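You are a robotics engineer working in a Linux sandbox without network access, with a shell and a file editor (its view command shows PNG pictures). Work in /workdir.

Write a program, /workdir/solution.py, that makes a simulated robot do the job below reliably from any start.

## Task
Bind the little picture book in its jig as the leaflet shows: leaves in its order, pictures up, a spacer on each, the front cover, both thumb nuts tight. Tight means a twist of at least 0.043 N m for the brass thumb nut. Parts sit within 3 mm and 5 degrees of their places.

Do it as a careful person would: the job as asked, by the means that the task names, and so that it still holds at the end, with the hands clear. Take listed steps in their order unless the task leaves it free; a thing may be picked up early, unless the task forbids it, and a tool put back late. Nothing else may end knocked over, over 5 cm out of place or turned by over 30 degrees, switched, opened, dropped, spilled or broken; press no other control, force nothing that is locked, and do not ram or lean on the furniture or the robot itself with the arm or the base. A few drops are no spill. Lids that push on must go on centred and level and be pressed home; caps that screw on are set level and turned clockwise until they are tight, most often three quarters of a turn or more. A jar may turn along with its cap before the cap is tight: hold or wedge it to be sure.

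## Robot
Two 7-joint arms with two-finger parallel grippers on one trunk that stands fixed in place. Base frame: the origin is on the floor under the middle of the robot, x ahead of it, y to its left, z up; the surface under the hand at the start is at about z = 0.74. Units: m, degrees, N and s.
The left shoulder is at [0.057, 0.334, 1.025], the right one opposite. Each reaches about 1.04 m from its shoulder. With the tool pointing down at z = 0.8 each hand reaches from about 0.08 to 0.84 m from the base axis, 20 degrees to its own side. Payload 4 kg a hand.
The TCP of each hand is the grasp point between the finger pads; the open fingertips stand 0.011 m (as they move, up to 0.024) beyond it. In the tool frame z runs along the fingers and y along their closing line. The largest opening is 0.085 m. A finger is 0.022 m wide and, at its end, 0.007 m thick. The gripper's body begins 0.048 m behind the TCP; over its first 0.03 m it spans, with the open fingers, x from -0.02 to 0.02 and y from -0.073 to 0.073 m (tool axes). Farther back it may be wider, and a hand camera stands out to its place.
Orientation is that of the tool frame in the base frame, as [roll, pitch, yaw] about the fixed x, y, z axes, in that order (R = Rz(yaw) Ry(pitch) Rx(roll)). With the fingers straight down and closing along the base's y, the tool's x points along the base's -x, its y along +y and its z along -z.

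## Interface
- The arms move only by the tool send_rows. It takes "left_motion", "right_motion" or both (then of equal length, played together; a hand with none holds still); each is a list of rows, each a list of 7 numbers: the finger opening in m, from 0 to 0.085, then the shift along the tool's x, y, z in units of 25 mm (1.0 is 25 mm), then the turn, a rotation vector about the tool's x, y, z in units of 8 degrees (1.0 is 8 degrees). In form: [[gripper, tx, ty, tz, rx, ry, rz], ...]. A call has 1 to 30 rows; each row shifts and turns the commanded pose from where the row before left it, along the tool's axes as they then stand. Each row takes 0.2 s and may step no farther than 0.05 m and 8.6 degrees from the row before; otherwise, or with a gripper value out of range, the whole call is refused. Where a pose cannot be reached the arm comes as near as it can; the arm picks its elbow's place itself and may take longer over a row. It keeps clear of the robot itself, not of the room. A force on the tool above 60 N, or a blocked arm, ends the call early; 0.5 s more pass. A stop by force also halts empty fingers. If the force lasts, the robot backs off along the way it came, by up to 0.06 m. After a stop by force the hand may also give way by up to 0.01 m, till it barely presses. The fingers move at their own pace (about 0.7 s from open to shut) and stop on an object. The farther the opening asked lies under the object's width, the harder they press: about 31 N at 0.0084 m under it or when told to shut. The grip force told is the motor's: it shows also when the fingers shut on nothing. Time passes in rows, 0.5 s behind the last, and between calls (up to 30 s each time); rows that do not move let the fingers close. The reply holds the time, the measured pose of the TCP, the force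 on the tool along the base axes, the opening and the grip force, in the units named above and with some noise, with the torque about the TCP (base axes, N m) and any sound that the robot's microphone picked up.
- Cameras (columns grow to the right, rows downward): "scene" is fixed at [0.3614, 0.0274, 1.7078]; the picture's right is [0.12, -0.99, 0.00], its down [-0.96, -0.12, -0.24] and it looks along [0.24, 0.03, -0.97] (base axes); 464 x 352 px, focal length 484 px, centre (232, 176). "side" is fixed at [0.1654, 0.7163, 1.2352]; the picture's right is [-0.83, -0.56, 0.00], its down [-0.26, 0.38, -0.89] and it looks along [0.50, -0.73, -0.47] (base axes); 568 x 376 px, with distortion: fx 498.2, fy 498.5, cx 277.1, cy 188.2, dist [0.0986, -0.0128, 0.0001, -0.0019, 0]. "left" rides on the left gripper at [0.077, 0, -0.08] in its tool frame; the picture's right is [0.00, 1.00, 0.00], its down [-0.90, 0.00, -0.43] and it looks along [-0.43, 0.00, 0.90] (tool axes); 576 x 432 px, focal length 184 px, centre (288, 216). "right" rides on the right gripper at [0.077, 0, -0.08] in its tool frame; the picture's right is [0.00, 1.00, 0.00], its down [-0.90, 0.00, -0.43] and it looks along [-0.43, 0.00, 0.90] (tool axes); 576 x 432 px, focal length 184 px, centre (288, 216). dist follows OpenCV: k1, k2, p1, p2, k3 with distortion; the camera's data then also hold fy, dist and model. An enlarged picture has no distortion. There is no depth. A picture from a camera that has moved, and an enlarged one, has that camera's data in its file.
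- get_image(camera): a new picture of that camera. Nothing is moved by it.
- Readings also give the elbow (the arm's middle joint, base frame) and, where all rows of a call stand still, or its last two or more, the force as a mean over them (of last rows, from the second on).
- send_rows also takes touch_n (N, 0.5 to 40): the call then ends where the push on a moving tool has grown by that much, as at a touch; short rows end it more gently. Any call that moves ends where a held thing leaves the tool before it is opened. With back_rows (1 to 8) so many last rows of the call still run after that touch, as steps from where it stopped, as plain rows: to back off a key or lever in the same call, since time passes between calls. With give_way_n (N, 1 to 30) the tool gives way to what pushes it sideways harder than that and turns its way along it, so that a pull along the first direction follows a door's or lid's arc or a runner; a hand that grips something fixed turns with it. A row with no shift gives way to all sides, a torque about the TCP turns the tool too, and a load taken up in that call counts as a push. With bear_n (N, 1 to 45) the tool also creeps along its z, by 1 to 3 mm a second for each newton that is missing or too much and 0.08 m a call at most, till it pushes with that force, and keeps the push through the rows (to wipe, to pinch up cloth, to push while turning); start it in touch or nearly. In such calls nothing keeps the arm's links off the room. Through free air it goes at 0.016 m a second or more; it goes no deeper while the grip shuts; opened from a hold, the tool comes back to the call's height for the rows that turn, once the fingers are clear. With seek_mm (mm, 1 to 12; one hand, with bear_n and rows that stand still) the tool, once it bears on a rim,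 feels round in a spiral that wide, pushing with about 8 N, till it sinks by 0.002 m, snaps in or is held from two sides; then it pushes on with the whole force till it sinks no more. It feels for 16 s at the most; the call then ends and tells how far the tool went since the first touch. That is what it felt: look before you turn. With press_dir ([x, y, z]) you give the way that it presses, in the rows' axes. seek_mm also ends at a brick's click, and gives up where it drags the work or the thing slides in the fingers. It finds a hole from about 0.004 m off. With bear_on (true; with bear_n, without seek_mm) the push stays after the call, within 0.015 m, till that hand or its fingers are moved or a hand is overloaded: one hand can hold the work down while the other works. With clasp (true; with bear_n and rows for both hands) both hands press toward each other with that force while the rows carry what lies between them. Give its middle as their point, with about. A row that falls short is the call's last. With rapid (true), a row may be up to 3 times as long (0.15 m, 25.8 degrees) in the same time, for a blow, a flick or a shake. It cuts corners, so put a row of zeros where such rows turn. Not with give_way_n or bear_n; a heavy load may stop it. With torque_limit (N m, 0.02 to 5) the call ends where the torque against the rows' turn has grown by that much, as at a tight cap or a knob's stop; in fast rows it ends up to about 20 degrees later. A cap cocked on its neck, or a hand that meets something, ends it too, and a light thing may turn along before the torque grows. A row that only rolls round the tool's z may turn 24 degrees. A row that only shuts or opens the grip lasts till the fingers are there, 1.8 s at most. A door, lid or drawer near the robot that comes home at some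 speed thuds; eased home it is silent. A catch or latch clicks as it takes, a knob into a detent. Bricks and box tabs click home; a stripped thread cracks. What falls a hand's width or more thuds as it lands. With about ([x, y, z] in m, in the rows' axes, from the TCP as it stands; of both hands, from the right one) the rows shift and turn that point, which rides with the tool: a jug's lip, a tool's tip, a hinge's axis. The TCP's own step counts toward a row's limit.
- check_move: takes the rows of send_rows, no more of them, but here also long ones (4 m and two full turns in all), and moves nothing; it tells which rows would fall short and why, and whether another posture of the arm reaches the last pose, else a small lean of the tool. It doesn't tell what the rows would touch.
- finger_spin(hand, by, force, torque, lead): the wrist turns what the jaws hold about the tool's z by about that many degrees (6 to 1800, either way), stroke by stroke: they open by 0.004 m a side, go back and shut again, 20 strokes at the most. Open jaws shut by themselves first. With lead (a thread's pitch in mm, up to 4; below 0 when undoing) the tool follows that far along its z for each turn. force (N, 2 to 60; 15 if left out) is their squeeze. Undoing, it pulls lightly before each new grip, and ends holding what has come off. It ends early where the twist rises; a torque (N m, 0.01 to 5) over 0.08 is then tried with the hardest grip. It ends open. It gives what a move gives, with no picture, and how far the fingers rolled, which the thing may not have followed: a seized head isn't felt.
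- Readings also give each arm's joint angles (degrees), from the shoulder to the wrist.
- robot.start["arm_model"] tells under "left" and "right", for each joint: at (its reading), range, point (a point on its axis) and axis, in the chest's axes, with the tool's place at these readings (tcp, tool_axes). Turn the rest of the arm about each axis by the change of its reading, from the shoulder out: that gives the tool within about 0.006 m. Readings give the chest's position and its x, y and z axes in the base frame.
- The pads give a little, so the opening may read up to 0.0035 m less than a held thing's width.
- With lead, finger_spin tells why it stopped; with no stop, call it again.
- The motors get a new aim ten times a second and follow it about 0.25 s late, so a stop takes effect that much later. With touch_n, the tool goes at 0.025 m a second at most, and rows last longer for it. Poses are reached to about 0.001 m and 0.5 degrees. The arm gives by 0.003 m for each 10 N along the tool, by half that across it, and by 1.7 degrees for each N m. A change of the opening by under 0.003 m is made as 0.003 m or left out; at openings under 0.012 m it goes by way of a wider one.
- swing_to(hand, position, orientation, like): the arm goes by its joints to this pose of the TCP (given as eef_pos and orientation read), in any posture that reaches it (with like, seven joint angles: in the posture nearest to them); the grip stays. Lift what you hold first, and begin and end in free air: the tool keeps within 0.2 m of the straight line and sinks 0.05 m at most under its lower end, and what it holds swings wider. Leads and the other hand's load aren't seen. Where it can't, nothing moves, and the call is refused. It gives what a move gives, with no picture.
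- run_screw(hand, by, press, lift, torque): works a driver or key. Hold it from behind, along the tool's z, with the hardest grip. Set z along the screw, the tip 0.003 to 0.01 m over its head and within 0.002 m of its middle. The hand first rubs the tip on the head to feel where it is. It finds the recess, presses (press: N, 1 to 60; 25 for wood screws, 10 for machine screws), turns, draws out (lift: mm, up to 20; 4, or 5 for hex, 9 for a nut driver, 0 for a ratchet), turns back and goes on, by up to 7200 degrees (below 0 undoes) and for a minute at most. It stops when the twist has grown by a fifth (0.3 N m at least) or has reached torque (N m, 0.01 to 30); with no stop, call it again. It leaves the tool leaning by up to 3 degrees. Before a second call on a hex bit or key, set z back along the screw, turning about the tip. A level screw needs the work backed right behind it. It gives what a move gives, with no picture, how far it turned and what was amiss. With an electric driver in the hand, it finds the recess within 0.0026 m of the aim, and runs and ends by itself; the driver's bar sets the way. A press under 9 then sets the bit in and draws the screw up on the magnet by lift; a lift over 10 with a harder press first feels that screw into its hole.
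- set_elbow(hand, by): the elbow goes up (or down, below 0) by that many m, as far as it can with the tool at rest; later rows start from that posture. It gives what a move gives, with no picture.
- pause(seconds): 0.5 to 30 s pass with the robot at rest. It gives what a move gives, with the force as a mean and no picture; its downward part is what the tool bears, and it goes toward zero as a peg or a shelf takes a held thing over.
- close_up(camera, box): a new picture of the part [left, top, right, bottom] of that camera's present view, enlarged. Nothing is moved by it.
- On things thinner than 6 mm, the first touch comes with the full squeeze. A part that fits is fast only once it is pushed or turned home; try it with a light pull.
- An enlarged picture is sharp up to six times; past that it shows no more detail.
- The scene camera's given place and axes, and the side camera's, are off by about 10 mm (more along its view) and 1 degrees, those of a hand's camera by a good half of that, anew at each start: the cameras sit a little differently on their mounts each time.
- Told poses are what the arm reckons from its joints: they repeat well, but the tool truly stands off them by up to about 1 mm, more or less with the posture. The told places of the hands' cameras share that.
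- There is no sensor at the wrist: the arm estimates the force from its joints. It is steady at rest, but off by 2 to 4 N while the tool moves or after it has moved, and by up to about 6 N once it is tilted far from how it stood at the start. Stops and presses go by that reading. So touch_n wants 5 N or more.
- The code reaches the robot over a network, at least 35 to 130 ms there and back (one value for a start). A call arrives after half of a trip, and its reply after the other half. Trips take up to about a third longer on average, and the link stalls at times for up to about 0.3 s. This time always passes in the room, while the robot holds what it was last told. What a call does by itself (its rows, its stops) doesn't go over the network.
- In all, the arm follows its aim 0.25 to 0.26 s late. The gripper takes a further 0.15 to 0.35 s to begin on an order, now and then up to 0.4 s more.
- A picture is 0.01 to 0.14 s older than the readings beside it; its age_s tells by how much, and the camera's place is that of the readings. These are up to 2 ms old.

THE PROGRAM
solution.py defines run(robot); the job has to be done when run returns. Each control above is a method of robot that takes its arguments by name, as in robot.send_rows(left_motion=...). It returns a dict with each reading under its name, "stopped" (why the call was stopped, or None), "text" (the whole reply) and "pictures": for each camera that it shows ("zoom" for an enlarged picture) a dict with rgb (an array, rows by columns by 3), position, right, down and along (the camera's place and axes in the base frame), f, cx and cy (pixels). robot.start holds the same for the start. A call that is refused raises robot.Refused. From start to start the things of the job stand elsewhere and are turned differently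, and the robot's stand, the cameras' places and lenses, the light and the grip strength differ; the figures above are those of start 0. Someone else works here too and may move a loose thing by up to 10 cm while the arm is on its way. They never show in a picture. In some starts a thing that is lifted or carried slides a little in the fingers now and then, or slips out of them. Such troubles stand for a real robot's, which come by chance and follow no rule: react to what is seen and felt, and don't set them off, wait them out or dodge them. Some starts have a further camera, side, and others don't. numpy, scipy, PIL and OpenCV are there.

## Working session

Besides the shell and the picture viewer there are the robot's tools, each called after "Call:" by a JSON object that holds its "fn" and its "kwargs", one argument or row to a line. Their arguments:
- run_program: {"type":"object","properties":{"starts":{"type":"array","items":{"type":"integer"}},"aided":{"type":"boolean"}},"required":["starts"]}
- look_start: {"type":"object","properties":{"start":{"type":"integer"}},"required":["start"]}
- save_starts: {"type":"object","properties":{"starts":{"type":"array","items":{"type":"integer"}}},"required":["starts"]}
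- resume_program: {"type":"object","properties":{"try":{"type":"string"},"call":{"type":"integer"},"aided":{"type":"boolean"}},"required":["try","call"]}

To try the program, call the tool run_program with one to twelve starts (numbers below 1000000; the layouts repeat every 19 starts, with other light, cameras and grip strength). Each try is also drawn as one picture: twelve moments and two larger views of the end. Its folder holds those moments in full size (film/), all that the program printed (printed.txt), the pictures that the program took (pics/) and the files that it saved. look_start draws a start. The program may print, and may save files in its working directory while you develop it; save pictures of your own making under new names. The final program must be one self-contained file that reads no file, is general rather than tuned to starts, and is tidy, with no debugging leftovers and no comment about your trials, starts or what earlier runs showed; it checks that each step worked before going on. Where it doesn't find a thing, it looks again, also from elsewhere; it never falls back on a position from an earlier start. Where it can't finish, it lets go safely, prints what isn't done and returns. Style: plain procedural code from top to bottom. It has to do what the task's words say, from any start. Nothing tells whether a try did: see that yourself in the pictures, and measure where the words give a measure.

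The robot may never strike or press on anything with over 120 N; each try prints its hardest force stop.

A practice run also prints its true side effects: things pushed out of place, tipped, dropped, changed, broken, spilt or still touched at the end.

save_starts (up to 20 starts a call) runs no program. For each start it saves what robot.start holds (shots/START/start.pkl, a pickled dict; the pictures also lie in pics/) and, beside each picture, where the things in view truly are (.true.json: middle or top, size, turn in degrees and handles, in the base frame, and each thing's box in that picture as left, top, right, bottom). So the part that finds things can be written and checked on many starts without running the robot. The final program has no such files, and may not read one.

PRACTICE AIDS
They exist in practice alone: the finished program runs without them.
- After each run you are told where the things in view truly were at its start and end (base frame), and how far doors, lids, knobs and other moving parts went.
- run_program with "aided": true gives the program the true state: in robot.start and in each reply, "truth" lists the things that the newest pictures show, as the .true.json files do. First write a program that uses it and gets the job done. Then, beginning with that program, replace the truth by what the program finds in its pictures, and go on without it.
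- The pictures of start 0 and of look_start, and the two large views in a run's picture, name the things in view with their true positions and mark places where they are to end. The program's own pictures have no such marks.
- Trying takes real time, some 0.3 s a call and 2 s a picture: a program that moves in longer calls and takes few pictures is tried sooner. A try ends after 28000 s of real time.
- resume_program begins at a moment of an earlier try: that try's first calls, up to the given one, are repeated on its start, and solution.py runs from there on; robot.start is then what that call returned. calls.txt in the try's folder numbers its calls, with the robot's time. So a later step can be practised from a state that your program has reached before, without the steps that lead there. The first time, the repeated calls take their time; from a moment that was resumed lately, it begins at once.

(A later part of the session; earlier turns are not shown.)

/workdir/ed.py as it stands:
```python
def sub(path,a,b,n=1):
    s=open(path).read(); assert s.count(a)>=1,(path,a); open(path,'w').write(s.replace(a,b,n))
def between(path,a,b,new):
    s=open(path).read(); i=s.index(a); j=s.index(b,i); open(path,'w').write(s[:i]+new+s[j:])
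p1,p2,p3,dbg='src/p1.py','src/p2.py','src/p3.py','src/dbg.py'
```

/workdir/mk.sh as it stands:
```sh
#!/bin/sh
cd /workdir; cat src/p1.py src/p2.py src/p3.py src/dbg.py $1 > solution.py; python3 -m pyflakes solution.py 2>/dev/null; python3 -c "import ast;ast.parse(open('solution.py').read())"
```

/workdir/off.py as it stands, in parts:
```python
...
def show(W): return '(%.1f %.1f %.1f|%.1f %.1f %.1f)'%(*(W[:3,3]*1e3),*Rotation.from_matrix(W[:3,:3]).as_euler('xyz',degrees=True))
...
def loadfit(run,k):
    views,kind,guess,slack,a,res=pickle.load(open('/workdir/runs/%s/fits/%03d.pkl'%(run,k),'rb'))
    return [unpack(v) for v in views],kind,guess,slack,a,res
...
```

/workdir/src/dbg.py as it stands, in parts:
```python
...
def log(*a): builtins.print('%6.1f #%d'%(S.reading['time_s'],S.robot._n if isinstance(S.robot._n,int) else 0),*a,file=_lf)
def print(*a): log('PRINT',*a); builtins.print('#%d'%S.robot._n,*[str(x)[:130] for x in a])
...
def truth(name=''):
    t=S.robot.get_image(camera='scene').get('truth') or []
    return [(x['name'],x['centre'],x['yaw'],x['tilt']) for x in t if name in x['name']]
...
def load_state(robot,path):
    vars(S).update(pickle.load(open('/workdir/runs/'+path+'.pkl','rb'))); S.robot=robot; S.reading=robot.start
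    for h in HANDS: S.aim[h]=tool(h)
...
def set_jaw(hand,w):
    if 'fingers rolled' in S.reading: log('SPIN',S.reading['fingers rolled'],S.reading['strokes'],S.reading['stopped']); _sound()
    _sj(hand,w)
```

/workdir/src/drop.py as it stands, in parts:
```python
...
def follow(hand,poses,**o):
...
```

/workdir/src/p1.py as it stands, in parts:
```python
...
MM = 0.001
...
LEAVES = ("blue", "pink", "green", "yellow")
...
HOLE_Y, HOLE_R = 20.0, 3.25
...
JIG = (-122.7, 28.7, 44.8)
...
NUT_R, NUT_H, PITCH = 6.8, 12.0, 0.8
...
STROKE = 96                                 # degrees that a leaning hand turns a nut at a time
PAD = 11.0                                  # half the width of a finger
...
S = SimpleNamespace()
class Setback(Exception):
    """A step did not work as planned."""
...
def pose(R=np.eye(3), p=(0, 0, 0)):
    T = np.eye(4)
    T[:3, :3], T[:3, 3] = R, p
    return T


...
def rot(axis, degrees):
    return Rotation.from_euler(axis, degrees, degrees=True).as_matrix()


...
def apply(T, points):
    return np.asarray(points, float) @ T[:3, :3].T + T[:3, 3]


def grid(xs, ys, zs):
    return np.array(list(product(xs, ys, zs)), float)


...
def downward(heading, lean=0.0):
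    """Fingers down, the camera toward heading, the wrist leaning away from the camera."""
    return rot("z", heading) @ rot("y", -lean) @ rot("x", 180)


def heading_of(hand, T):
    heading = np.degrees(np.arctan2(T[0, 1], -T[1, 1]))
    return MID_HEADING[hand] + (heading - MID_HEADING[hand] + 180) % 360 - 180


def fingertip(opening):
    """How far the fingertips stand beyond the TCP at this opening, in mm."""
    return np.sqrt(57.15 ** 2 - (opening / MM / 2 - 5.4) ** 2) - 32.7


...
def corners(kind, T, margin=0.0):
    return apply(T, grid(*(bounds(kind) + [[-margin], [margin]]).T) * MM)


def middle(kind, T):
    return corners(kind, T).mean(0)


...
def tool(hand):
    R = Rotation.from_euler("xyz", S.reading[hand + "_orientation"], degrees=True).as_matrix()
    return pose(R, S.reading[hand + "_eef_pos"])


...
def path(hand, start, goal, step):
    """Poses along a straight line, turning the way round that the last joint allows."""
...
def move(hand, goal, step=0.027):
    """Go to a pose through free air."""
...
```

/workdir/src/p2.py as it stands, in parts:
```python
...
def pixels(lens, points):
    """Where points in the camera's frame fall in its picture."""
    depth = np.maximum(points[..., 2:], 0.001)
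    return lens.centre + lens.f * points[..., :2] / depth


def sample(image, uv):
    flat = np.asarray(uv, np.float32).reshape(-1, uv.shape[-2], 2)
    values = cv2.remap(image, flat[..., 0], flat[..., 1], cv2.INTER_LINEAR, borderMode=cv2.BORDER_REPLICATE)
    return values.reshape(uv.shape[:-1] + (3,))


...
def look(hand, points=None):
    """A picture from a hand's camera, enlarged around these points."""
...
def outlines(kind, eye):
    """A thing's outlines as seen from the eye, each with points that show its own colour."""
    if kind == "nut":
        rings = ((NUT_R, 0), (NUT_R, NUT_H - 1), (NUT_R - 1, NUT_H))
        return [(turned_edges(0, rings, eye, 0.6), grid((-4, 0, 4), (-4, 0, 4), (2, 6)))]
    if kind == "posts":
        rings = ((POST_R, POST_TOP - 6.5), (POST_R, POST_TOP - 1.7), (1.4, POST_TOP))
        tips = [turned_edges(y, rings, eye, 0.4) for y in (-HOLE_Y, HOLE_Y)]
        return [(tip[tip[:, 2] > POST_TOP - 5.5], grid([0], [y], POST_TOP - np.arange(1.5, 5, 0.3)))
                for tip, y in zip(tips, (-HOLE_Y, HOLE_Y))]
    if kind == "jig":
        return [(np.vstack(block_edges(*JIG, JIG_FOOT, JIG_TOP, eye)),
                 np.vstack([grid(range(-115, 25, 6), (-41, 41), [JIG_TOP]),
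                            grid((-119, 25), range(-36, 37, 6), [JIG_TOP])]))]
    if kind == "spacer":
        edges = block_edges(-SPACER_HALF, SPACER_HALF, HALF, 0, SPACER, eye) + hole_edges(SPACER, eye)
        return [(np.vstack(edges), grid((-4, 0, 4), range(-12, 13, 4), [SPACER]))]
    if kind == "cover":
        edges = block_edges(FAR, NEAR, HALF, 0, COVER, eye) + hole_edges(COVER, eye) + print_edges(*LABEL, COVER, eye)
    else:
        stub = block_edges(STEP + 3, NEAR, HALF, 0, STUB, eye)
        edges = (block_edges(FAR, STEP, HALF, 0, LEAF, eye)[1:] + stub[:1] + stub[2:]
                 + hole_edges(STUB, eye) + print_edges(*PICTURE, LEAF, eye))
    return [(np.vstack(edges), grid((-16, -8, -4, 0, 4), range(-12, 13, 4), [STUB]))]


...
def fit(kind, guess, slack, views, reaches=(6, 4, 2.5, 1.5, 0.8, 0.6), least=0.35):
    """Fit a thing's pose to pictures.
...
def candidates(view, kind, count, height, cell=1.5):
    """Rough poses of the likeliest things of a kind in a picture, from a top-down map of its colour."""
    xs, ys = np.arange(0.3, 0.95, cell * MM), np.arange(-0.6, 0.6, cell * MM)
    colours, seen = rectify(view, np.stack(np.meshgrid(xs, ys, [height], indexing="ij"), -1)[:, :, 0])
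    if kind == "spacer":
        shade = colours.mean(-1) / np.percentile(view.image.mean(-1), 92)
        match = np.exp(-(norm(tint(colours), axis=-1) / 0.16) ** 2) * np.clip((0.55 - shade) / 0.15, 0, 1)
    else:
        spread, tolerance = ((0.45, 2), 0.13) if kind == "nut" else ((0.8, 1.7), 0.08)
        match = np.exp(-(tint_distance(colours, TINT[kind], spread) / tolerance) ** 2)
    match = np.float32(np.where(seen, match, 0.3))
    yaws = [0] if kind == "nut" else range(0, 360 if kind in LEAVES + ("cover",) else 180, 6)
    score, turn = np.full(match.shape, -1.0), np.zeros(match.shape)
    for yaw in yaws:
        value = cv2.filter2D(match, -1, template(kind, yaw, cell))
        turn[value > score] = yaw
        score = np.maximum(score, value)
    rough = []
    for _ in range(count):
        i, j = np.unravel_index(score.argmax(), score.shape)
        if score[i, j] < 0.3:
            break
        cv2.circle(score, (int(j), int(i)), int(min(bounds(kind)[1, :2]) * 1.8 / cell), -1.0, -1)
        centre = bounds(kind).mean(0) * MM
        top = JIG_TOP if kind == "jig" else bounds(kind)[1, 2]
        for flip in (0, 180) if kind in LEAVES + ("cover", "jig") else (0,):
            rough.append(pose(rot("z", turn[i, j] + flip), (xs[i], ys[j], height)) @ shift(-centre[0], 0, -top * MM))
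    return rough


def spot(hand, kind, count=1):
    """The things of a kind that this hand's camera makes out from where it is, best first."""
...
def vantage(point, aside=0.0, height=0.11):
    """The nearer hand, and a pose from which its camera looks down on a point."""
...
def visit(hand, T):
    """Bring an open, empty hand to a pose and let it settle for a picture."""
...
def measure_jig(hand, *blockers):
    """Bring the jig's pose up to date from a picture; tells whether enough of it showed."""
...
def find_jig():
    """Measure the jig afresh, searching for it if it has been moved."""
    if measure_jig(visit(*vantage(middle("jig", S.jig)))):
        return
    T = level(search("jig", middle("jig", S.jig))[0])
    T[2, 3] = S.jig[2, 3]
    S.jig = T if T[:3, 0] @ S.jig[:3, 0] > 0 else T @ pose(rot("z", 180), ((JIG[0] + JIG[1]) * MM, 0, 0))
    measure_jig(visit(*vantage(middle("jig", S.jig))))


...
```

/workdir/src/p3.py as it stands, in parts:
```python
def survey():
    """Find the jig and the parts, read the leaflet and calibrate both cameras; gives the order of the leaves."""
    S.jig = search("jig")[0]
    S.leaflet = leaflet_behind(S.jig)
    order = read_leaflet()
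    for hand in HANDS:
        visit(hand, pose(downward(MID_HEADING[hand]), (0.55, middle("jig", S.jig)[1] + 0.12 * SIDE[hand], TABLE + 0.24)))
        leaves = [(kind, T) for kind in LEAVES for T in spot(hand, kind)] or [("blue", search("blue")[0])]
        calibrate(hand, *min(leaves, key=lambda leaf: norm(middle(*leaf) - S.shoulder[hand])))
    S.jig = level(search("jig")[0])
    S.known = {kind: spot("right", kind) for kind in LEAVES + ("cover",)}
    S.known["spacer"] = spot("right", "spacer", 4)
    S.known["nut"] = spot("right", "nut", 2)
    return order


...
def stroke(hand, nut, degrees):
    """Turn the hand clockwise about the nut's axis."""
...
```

View /workdir/v/a.png

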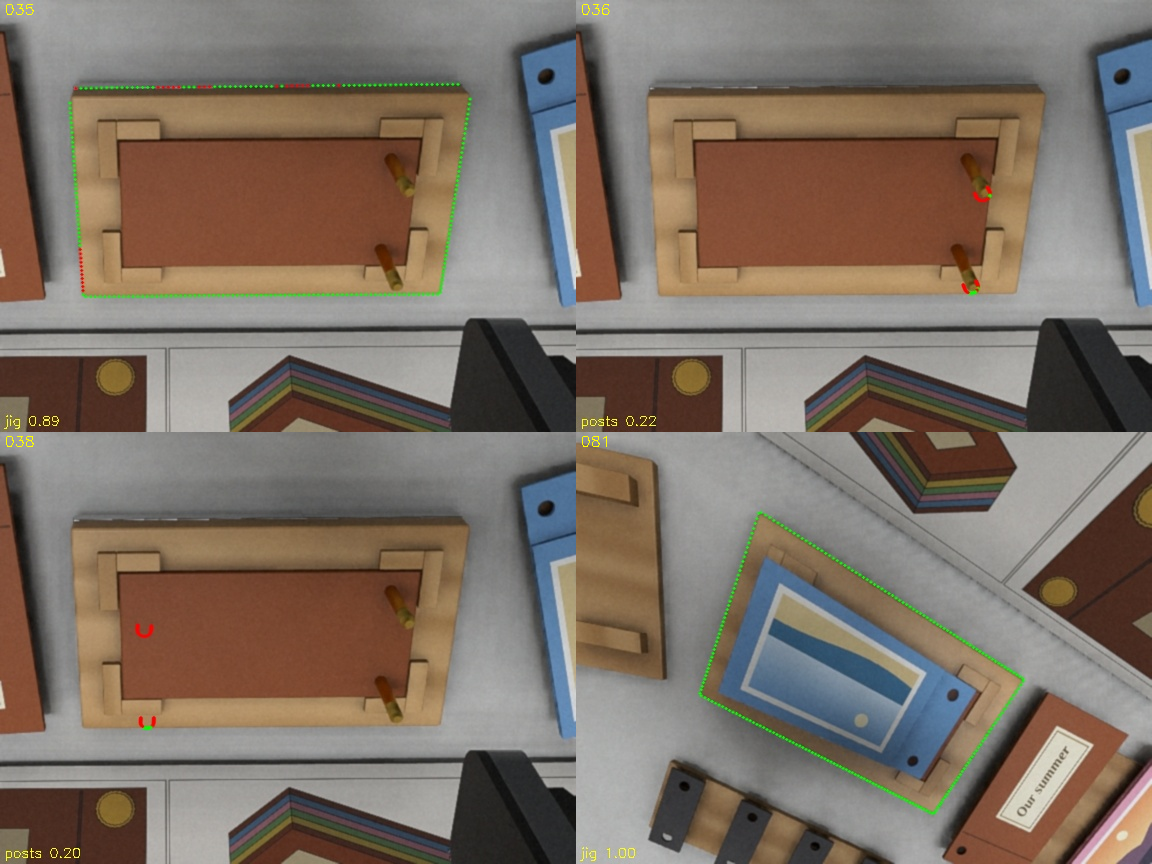

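```bash
cd /workdir && cat > t_posts.py <<'E'
exec(open('/workdir/off.py').read())
import re
def turned_round(jig): return jig @ pose(rot("z", 180), ((JIG[0] + JIG[1]) * MM, 0, 0))
def post_marks(view, jig):
    feet = np.array([grid(range(-4, 5), y + np.arange(-4, 5), [0]) for y in (-HOLE_Y, HOLE_Y)]) * MM
    colours = sample(view.image, pixels(view, apply(inv(view.camera) @ jig, feet)))
    return norm(np.log(colours + 6).std(1),axis=1)
for r in sorted(glob.glob('runs/019*')+glob.glob('runs/02*')):
    if not os.path.exists(r+'/log.txt'): continue
    ks=[int(m) for m in re.findall(r'fit(\d+) spot jig',open(r+'/log.txt').read())][:4:2]
    for k in ks:
        try: views,kind,guess,slack,a,res=loadfit(r[5:],k)
        except Exception as e: continue
        T=res if res[1,0]>0 else turned_round(res)
        print(r,k,show(T),post_marks(views[0],T)*100,post_marks(views[0],turned_round(T))*100)
E
python3 t_posts.py
```

```text
runs/019_start0 1 (660.9 87.1 759.3|1.1 -0.6 90.1) [83.13 79.27] [3.3  2.04]
runs/019_start0 39 (661.1 87.5 762.0|0.9 -0.8 90.5) [80.36 78.58] [3.04 1.88]
runs/019_start13 1 (609.3 83.3 760.9|0.8 -1.1 90.4) [85.19 80.73] [5.76 6.33]
runs/019_start13 39 (610.2 86.5 760.5|0.4 -0.2 90.3) [83.94 75.86] [5.75 4.79]
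runs/019_start15 1 (758.0 -11.6 768.7|2.0 -0.0 90.7) [78.14 63.53] [1.69 2.08]
runs/019_start15 34 (761.9 -13.3 761.0|2.2 -0.3 90.3) [76.97 66.8 ] [1.81 1.96]
runs/019_start3 1 (655.3 -15.0 775.3|1.7 -0.0 90.4) [83.92 66.13] [1.6  1.13]
runs/019_start3 34 (661.5 -12.1 761.1|1.7 -0.0 90.3) [81.63 65.94] [2.08 1.23]
runs/021_start10 1 (717.0 -17.4 763.2|2.2 0.1 90.3) [87.51 68.16] [3.12 2.51]
runs/021_start10 35 (711.0 -12.6 761.9|0.3 0.1 90.1) [86.66 69.32] [2.65 2.4 ]
runs/021_start15 1 (757.9 -11.2 768.7|2.0 -0.0 90.7) [78.72 65.29] [1.53 2.  ]
runs/021_start15 34 (762.1 -12.8 761.7|0.2 0.1 90.2) [75.6  65.18] [1.9  2.04]
runs/021_start3 1 (655.0 -14.9 775.5|1.6 0.1 90.2) [85.28 61.5 ] [1.8  1.27]
runs/021_start3 34 (662.1 -12.8 760.8|1.8 0.3 89.6) [84.3  60.26] [1.68 0.96]
runs/022_start10 1 (717.0 -17.4 763.8|0.2 0.3 90.1) [88.11 69.44] [2.86 2.67]
runs/022_start10 35 (711.1 -12.4 761.2|0.3 0.0 90.1) [82.06 65.75] [2.86 3.21]
runs/022_start15 1 (757.9 -11.2 768.7|2.0 -0.0 90.7) [79.46 65.37] [1.53 2.03]
runs/022_start15 34 (761.8 -12.9 761.7|2.2 -0.2 90.5) [79.7  65.52] [2.24 1.44]
runs/022_start21 1 (660.9 36.3 745.9|1.8 -0.6 90.6) [86.82 72.78] [3.4  2.79]
runs/022_start21 35 (659.9 37.3 761.8|1.5 -0.5 90.7) [89.06 67.75] [3.5 2.9]
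```

```bash
cd /workdir && cp -r src src_v2 && python3 - <<'E'
exec(open('/workdir/ed.py').read())
sub(p2,'''        for flip in (0, 180) if kind in LEAVES + ("cover", "jig") else (0,):''','''        for flip in (0, 180) if kind in LEAVES + ("cover",) else (0,):''')
sub(p2,'''            if kind == "jig":
                result.quality += fit("posts", result.pose, (1, 1, 1, 0.1, 0.1, 0.5), [view], (1.5, 1)).quality / 4
''','')
sub(p2,'''    S.jig = T if T[:3, 0] @ S.jig[:3, 0] > 0 else T @ pose(rot("z", 180), ((JIG[0] + JIG[1]) * MM, 0, 0))
    measure_jig(visit(*vantage(middle("jig", S.jig))))
''','''    S.jig = T if T[:3, 0] @ S.jig[:3, 0] > 0 else end_for_end(T)
    measure_jig(visit(*vantage(middle("jig", S.jig))))


def end_for_end(jig):
    return jig @ pose(rot("z", 180), ((JIG[0] + JIG[1]) * MM, 0, 0))


def orient_jig():
    """Tell the jig's ends apart: the posts break the plain colour of the back cover."""
    find_jig()
    view = look(vantage(middle("jig", S.jig))[0], corners("jig", S.jig, 8))
    feet = np.array([grid(range(-4, 5), y + np.arange(-4, 5), [0]) for y in (-HOLE_Y, HOLE_Y)]) * MM
    ends = [S.jig, end_for_end(S.jig)]
    marks = [np.log(6 + sample(view.image, pixels(view, apply(inv(view.camera) @ T, feet)))).std(1).mean()
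             for T in ends]
    if max(marks) < 3 * min(marks):
        raise Setback("the posts cannot be made out")
    S.jig = ends[np.argmax(marks)]
''')
sub(p3,'''    S.known["nut"] = spot("right", "nut", 2)
''','''    S.known["nut"] = spot("right", "nut", 2)
    orient_jig()
''')
E
grep -n "STEP" runs/022_start15/log.txt; awk '/STEP -20/,/STEP 20/' runs/022_start15/log.txt | cut -c1-230 | tail -75
```

```text
139:  98.6 #108 STEP blue 0.0
206: 176.5 #167 STEP spacer 2.0
233: 204.6 #191 STEP pink 4.5
258: 229.9 #213 STEP spacer 6.5
283: 249.4 #235 STEP green 9.0
311: 280.4 #260 STEP spacer 11.0
339: 309.2 #285 STEP yellow 13.5
366: 338.1 #309 STEP spacer 15.5
393: 365.3 #333 STEP cover 18.0
427: 393.8 #364 STEP -20.0 []
585: 707.0 #519 STEP 20.0 [-20.0]
 549.6 #447   mv r 16 (771.6 -9.7 818.3|-179.9 -26.8 -28.4) err [-0.71 -0.27  1.65] F [-1.0, 1.0, 0.6] w 0.0137 17.7  
 550.8 #448   mv r 2 (771.6 -9.7 818.3|-179.9 -26.8 -28.3) err [-0.64 -0.24  1.48] F [-2.2, 0.2, 1.1] w 0.0236 0.1  
 554.5 #449   mv r 16 (776.6 -21.4 818.8|179.9 -27.2 68.0) err [ 0.   -0.3   1.84] F [1.0, -0.6, 2.2] w 0.0236 0.0  
 555.3 #450   mv r 1 (776.2 -21.4 818.1|180.0 -27.1 67.8) err [-0.33 -0.46  1.9 ] F [1.2, -0.8, 2.4] w 0.0236 0.0  
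 556.6 #451   mv r 2 (776.3 -21.3 818.2|179.9 -27.2 67.9) err [-0.2  -0.31  1.81] F [1.1, -1.0, 4.1] w 0.0137 18.3  
 560.4 #452   mv r 16 (771.3 -8.6 822.0|179.9 -27.2 -28.3) err [-0.97  0.77  5.43] F [-1.2, -0.1, 5.2] w 0.0079 1.1  
 561.7 #453   mv r 2 (771.8 -9.6 817.9|179.9 -27.2 -27.8) err [ 0.5 -1.  -4.1] F [-1.0, -0.6, 1.7] w 0.0236 0.1  
 565.5 #454   mv r 16 (776.7 -22.0 818.9|179.7 -27.3 68.1) err [-0.05 -0.53  1.  ] F [1.5, 1.5, 0.5] w 0.0236 0.1  
 566.2 #455   mv r 1 (775.9 -20.6 815.6|-179.7 -27.0 67.8) err [-0.63  0.34 -0.39] F [0.9, 2.1, 1.4] w 0.0236 0.0  
 567.6 #456   mv r 2 (776.0 -20.5 817.0|-179.8 -27.0 67.8) err [-0.47  0.41  1.05] F [1.4, 1.7, 1.8] w 0.0137 17.4  
 571.4 #457   mv r 16 (772.5 -8.7 817.4|-179.9 -26.7 -28.4) err [0.07 0.63 1.34] F [-1.0, -2.3, 1.4] w 0.0137 17.9  
 572.7 #458   mv r 2 (772.5 -8.7 817.5|-179.9 -26.7 -28.3) err [0.07 0.57 1.31] F [-0.8, -1.5, 1.5] w 0.0236 0.0  
 576.5 #459   mv r 16 (775.6 -20.9 816.2|-179.5 -27.0 68.0) err [-0.7  -0.03 -0.12] F [1.2, 0.6, 1.5] w 0.0236 0.0  
 577.2 #460   mv r 1 (776.7 -20.9 816.6|-179.7 -26.9 67.9) err [0.17 0.04 0.82] F [1.5, 0.8, 2.0] w 0.0236 0.1  
 578.6 #461   mv r 2 (776.7 -21.0 816.6|-179.7 -26.9 67.9) err [ 0.15 -0.06  0.74] F [1.4, 0.6, 2.2] w 0.0139 17.3  
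 582.3 #462   mv r 16 (771.6 -8.9 816.8|-179.9 -27.0 -28.1) err [-0.74  0.57  0.87] F [-0.6, -1.2, 1.9] w 0.0139 17.8  
 583.7 #463   mv r 2 (771.6 -8.9 817.0|-179.9 -27.0 -28.0) err [-0.66  0.51  0.98] F [-0.3, -1.2, 1.9] w 0.0236 0.0  
 587.4 #464   mv r 16 (774.9 -21.5 816.5|-179.8 -27.3 67.9) err [-1.57 -0.4   0.38] F [1.8, 0.5, 2.8] w 0.0236 0.2  
 588.2 #465   mv r 1 (775.0 -20.5 816.8|179.8 -26.9 68.0) err [-1.53  0.44  1.24] F [2.2, 2.3, 2.7] w 0.0236 0.0  
 589.5 #466   mv r 2 (775.4 -21.1 815.9|179.8 -26.9 67.9) err [-0.98 -0.2   0.21] F [2.2, 2.0, 3.0] w 0.0137 17.3  
 593.3 #467   mv r 16 (771.6 -9.0 816.5|179.7 -27.0 -28.0) err [-0.79  0.19  0.79] F [-0.9, -0.2, 1.3] w 0.0137 18.4  
 594.7 #468   mv r 2 (771.6 -9.1 816.6|179.7 -27.0 -28.0) err [-0.71  0.07  0.81] F [-1.2, -0.5, 1.4] w 0.0236 0.0  
 595.4 #469   mv r 1 (771.6 -9.1 816.5|179.7 -27.0 -28.0) err [-0.64  0.07  0.63] F [-1.1, -0.5, 1.3] w 0.0236 0.0  
 599.6 #471   mv r 17 (775.0 -20.1 816.7|-179.8 -27.1 67.9) err [-1.28  1.04  0.77] F [0.7, 0.2, 1.2] w 0.0236 0.1  
 599.6 #472 fit163 nut_on_post nut q 0.79 n 114 (779.9 -13.3 787.3|-0.0 -0.0 -0.0) d (0.3 -0.0 1.2|-0.0 -0.0 -0.0) jig: (-0.8 -19.7 25.6|-0.0 -0.0 -90.1)
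 599.6 #472 NUT gap 3.62
 600.5 #473   mv r 1 (775.8 -19.8 817.4|-179.8 -27.1 67.8) err [-0.98  1.15  1.35] F [0.1, 1.1, 1.0] w 0.0236 0.0  
 601.8 #474   mv r 2 (776.0 -20.0 817.2|-179.8 -27.1 67.8) err [-0.68  0.83  1.01] F [0.2, 0.8, 0.8] w 0.0137 17.7  
 605.6 #475   mv r 16 (772.7 -9.9 817.6|180.0 -27.2 -28.3) err [-0.11 -0.61  1.31] F [-0.3, -0.9, 2.4] w 0.0137 17.3  
 606.9 #476   mv r 2 (772.7 -9.9 817.6|180.0 -27.2 -28.3) err [-0.1  -0.55  1.18] F [-0.1, -0.6, 2.4] w 0.0244 0.0  
 610.9 #477   mv r 16 (775.8 -20.1 817.8|179.9 -27.3 68.0) err [-0.93  0.66  1.26] F [1.8, 0.7, 2.6] w 0.0244 0.1  
 611.7 #478   mv r 1 (775.6 -20.1 817.5|179.9 -27.3 68.0) err [-1.18  0.85  1.66] F [1.9, 0.5, 2.6] w 0.0244 0.0  
 613.2 #479   mv r 2 (776.1 -20.8 816.4|179.9 -27.3 67.9) err [-0.56  0.06  0.39] F [1.0, -0.2, 2.5] w 0.0139 17.7  
 617.0 #480   mv r 16 (772.3 -8.4 817.6|180.0 -27.0 -28.1) err [-0.4   0.87  1.55] F [-0.4, -0.8, 1.6] w 0.0139 18.2  
 618.8 #481   mv r 2 (772.4 -8.5 817.7|180.0 -27.0 -28.1) err [-0.26  0.69  1.5 ] F [-0.5, -0.5, 1.5] w 0.0236 0.0  
 622.5 #482   mv r 16 (776.0 -20.9 817.6|179.8 -27.2 67.9) err [-0.46  0.04  1.25] F [1.3, -0.5, 1.8] w 0.0236 0.1  
 623.4 #483   mv r 1 (776.9 -20.4 816.7|179.9 -27.1 67.8) err [0.12 0.55 1.07] F [0.3, -0.1, 2.7] w 0.0236 0.0  
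 624.8 #484   mv r 2 (776.7 -20.2 816.7|179.9 -27.1 67.8) err [-0.09  0.69  0.96] F [0.2, -0.6, 2.8] w 0.0137 17.9  
 628.5 #485   mv r 16 (771.9 -9.5 817.2|179.9 -26.8 -28.3) err [-0.82 -0.05  1.37] F [0.2, 0.8, 3.5] w 0.0137 17.6  
 629.7 #486   mv r 2 (772.1 -10.6 817.2|179.9 -26.8 -28.3) err [-0.53 -1.14  1.23] F [-0.1, -0.2, 1.3] w 0.0236 0.0  
 633.5 #487   mv r 16 (777.0 -22.2 817.9|179.8 -27.1 67.8) err [ 0.08 -1.25  1.81] F [1.9, 0.4, 1.0] w 0.0236 0.1  
 634.2 #488   mv r 1 (776.3 -22.0 815.9|179.9 -27.0 68.2) err [-0.48 -1.05  0.49] F [0.8, 0.9, 1.5] w 0.0236 0.0  
 636.4 #489   mv r 2 (777.2 -22.6 819.7|-179.9 -26.9 68.1) err [ 0.47 -1.55  4.24] F [-1.6, -1.7, 5.8] w 0.0092 2.4  
 640.2 #490   mv r 16 (770.8 -7.3 819.6|-179.8 -26.7 -28.2) err [-0.11  2.38 -0.1 ] F [-3.7, -1.5, 5.5] w 0.0092 1.7  
 641.9 #491   mv r 2 (770.8 -7.4 819.1|-179.9 -26.7 -28.1) err [-0.1   2.04 -0.59] F [-0.3, -1.1, 1.6] w 0.0236 0.0  
 642.7 #492   mv r 1 (771.1 -8.6 817.0|-179.9 -26.7 -28.1) err [ 0.21  0.62 -2.63] F [-1.0, 0.1, 1.4] w 0.0236 0.2  
 646.8 #494   mv r 17 (776.8 -22.7 817.3|-180.0 -27.0 68.0) err [ 0.12 -0.05 -2.07] F [0.9, 0.3, 1.1] w 0.0236 0.0  
 646.8 #495 fit164 nut_on_post nut q 0.60 n 86 (780.4 -11.9 785.1|0.0 -0.0 -0.0) d (0.5 1.4 -0.8|0.0 -0.0 -0.0) jig: (0.7 -20.2 23.5|0.0 -0.0 -90.1)
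 646.8 #495 NUT gap 1.45
 647.7 #496   mv r 1 (777.7 -19.1 811.5|-180.0 -26.9 67.9) err [ 0.4   0.42 -2.39] F [2.3, -0.4, 4.0] w 0.0236 0.1  
 649.0 #497   mv r 2 (777.4 -19.0 812.8|179.9 -27.0 68.0) err [ 0.06  0.48 -0.85] F [1.4, -1.2, 5.3] w 0.0132 18.1  
 652.8 #498   mv r 16 (772.8 -8.8 812.7|-179.9 -27.3 -28.4) err [-0.4  -0.73 -0.86] F [0.6, -2.9, 3.2] w 0.0132 17.2  
 654.1 #499   mv r 2 (772.1 -7.3 812.1|180.0 -27.2 -28.3) err [-1.06  0.84 -1.38] F [-0.3, -0.1, 2.1] w 0.024 0.1  
 657.9 #500   mv r 16 (775.2 -19.2 812.2|-180.0 -27.2 68.0) err [-2.15  0.38 -1.14] F [1.4, 1.4, 2.2] w 0.024 0.0  
 658.7 #501   mv r 1 (776.1 -19.6 813.0|179.9 -27.2 67.9) err [-1.2  -0.08 -0.67] F [1.1, 1.6, 1.8] w 0.024 0.0  
 660.0 #502   mv r 2 (776.2 -19.9 812.8|179.9 -27.2 67.9) err [-0.98 -0.37 -0.81] F [1.0, 1.4, 2.1] w 0.0139 17.7  
 663.8 #503   mv r 16 (772.4 -8.4 813.1|179.8 -26.9 -28.3) err [-0.69 -0.61 -0.43] F [-0.9, -2.7, 1.8] w 0.0139 18.1  
 665.1 #504   mv r 2 (772.4 -7.6 813.2|179.8 -26.9 -27.8) err [-0.62  0.25 -0.28] F [-0.2, -0.6, 2.1] w 0.024 0.1  
 667.5 #505   mv r 9 (770.8 -13.1 813.1|179.8 -27.2 20.2) err [-1.61  1.6  -0.36] F [1.2, 0.4, 2.7] w 0.024 0.0  
 668.4 #506   mv r 1 (771.9 -15.1 813.5|179.9 -27.2 20.0) err [-0.75 -0.4   0.04] F [1.8, 0.3, 2.7] w 0.024 0.1  
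 679.9 #507 SPIN 2.0 2 the twist at the wrist rose to the torque asked for
 680.9 #508   mv r 2 (772.0 -15.6 813.9|-175.8 -26.7 10.3) err [0. 0. 0.] F [0.8, 2.1, 3.6] w 0.0244 0.1  
 681.8 #509   mv r 1 (772.3 -15.9 814.2|-179.4 -26.9 18.0) err [ 0.3 -0.3  0.3] F [0.9, 1.1, 1.5] w 0.0244 0.1  
 684.0 #510   mv r 8 (772.5 -7.9 813.4|-179.2 -27.2 -28.3) err [ 0.58  0.5  -0.53] F [-0.3, 0.6, 1.9] w 0.0244 0.0  
 687.9 #512   mv r 16 (778.0 -20.3 813.0|-179.5 -26.9 67.9) err [ 0.25  0.32 -0.88] F [0.9, 1.1, 1.9] w 0.0244 0.1  
 687.9 #513 fit165 nut_on_post nut q 0.82 n 118 (779.5 -11.9 784.9|0.0 0.0 -0.0) d (-0.9 0.0 0.7|0.0 0.0 -0.0) jig: (0.7 -19.3 23.2|0.0 0.0 -90.1)
 687.9 #513 NUT gap 1.23
 690.9 #514   mv r 8 (771.6 -16.5 812.1|-179.6 -27.0 19.8) err [-0.24 -0.05 -1.69] F [0.2, -0.1, 2.3] w 0.0244 0.1  
 691.6 #515   mv r 1 (772.6 -14.6 811.9|179.8 -27.0 20.1) err [ 0.89  0.08 -1.03] F [0.5, 0.2, 2.4] w 0.0244 0.0  
 703.5 #516 SPIN 2.0 2 the twist at the wrist rose to the torque asked for
 704.9 #517   mv r 2 (773.2 -15.5 812.4|-176.3 -27.1 9.9) err [0. 0. 0.] F [1.0, -1.1, 1.8] w 0.0248 0.0  
 705.9 #518   mv r 2 (773.2 -15.8 812.6|179.2 -27.3 19.7) err [ 0.  -0.3  0.2] F [-1.3, -0.1, 3.4] w 0.0248 0.0  
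 707.0 #519   mv r 3 (773.1 -15.7 838.2|179.3 -27.4 19.5) err [-0.1  -0.17  0.01] F [1.3, 0.3, 1.4] w 0.0248 0.1  
 707.0 #519 STATE s10
 707.0 #519 STEP 20.0 [-20.0]
```

```bash
cd /workdir && sed -n 492,497p runs/022_start15/calls.txt | cut -c1-200; cat > src/e10.py <<'E'

def nut_grip(heading, lean):
    corner = np.array([0.26 * lean - PAD, 0, 3.0])
    tcp = corner - downward(0, lean) @ (-PAD, 0, fingertip(2 * NUT_R * MM))
    return pose(rot("z", heading)) @ pose(downward(0, lean), tcp * MM)
def wrench(hand,nut):
    F=np.array(S.reading[hand+'_ft_force']); t=np.array(S.reading[hand+'_torque'])
    return F,t,(t+np.cross(tool(hand)[:3,3]-nut[:3,3],F))[2]
def run(robot):
    load_state(robot,'022_start15/s9'); S.jaw['right']=0.024; S.held=None
    hand,heading,lean='right',20,27
    nut=pose(p=(.780,-.012,.7842))
    log('TRUTH',truth('nut'))
    for k in range(8):
        stroke(hand, nut, heading_of(hand,S.aim[hand])-heading-STROKE/2)
        move(hand, nut @ nut_grip(heading + STROKE / 2, lean))
        set_jaw(hand,0.01); log('W shut',*wrench(hand,nut))
        stroke(hand,nut,STROKE); log('W end',*wrench(hand,nut))
        follow(hand,[S.aim[hand]]*2); log('W rest',*wrench(hand,nut))
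        follow(hand,[S.aim[hand]]*5); log('W rest',*wrench(hand,nut))
        set_jaw(hand,0.024); log('W open',*wrench(hand,nut))
        follow(hand,[S.aim[hand]]*5); log('W open',*wrench(hand,nut))
        log('TRUTH',truth('nut'))
    log(S.reading['text'])
E
./mk.sh src/e10.py
```

```text
492 642.8 s close_up
493 646.8 s send_rows
494 646.9 s close_up
495 647.7 s send_rows
496 649.0 s send_rows
497 652.8 s send_rows
```

Call:
{"fn": "resume_program", "kwargs": {
  "try": "runs/022_start15",
  "call": 494,
  "aided": true
}}

```text
start 15: the program ran to its end; ended at 767 s after 73 calls; force stops 0; side effects: none; picture: runs/023_start15/film.png
truly, at the start (base frame, m): blue picture leaf middle [0.678, 0.086, 0.756], turned -11.0 degrees; card spacer middle [0.651, -0.002, 0.755], turned -88.0 degrees; pink picture leaf middle [0.754, -0.283, 0.756], turned 10.0 degrees; card spacer middle [0.653, -0.046, 0.755], turned -88.0 degrees; green picture leaf middle [0.71, 0.243, 0.756], turned -11.0 degrees; card spacer middle [0.654, -0.09, 0.755], turned -88.0 degrees; yellow picture leaf middle [0.694, 0.164, 0.756], turned -11.0 degrees; card spacer middle [0.656, -0.134, 0.755], turned -88.0 degrees; front cover middle [0.74, -0.204, 0.756], turned 10.0 degrees; brass thumb nut middle [0.592, -0.13, 0.746], turned -169.0 degrees; brass thumb nut middle [0.638, -0.241, 0.746], turned 115.0 degrees; long leaf rest middle [0.694, 0.164, 0.747], turned -101.0 degrees; blue pen barrel middle [0.618, -0.473, 0.794], turned -90.0 degrees; red pen barrel middle [0.66, -0.473, 0.794], turned -90.0 degrees; blue tape gun middle [0.579, 0.439, 0.769], turned 10.0 degrees; red pen refill middle [0.618, -0.519, 0.806], turned -90.0 degrees
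truly, at the end (base frame, m): blue picture leaf middle [0.76, -0.059, 0.764], turned -90.0 degrees; card spacer middle [0.76, -0.012, 0.774], turned -90.0 degrees; pink picture leaf middle [0.76, -0.059, 0.769], turned -89.0 degrees; card spacer middle [0.76, -0.011, 0.765], turned -90.0 degrees; green picture leaf middle [0.76, -0.058, 0.773], turned -90.0 degrees; card spacer middle [0.759, -0.012, 0.769], turned -89.0 degrees; yellow picture leaf middle [0.76, -0.059, 0.777], turned -90.0 degrees; card spacer middle [0.76, -0.012, 0.778], turned -90.0 degrees; front cover middle [0.761, -0.059, 0.782], turned -89.0 degrees; brass thumb nut middle [0.592, -0.13, 0.746], turned -169.0 degrees; brass thumb nut middle [0.779, -0.012, 0.79], turned 174.0 degrees; back cover middle [0.759, -0.059, 0.775], turned -90.0 degrees; binding jig middle [0.76, -0.059, 0.751], turned -90.0 degrees; binding leaflet middle [0.933, -0.021, 0.873], turned -90.0 degrees; spacer rest middle [0.653, -0.068, 0.747], turned -88.0 degrees; long leaf rest middle [0.694, 0.164, 0.747], turned -101.0 degrees
truly, parts that move: brown carton right bottom flap turns from 90 (shut) to 0 (open) degrees: -0 at the start, -0 to -0 on the way, -0 at the end
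```

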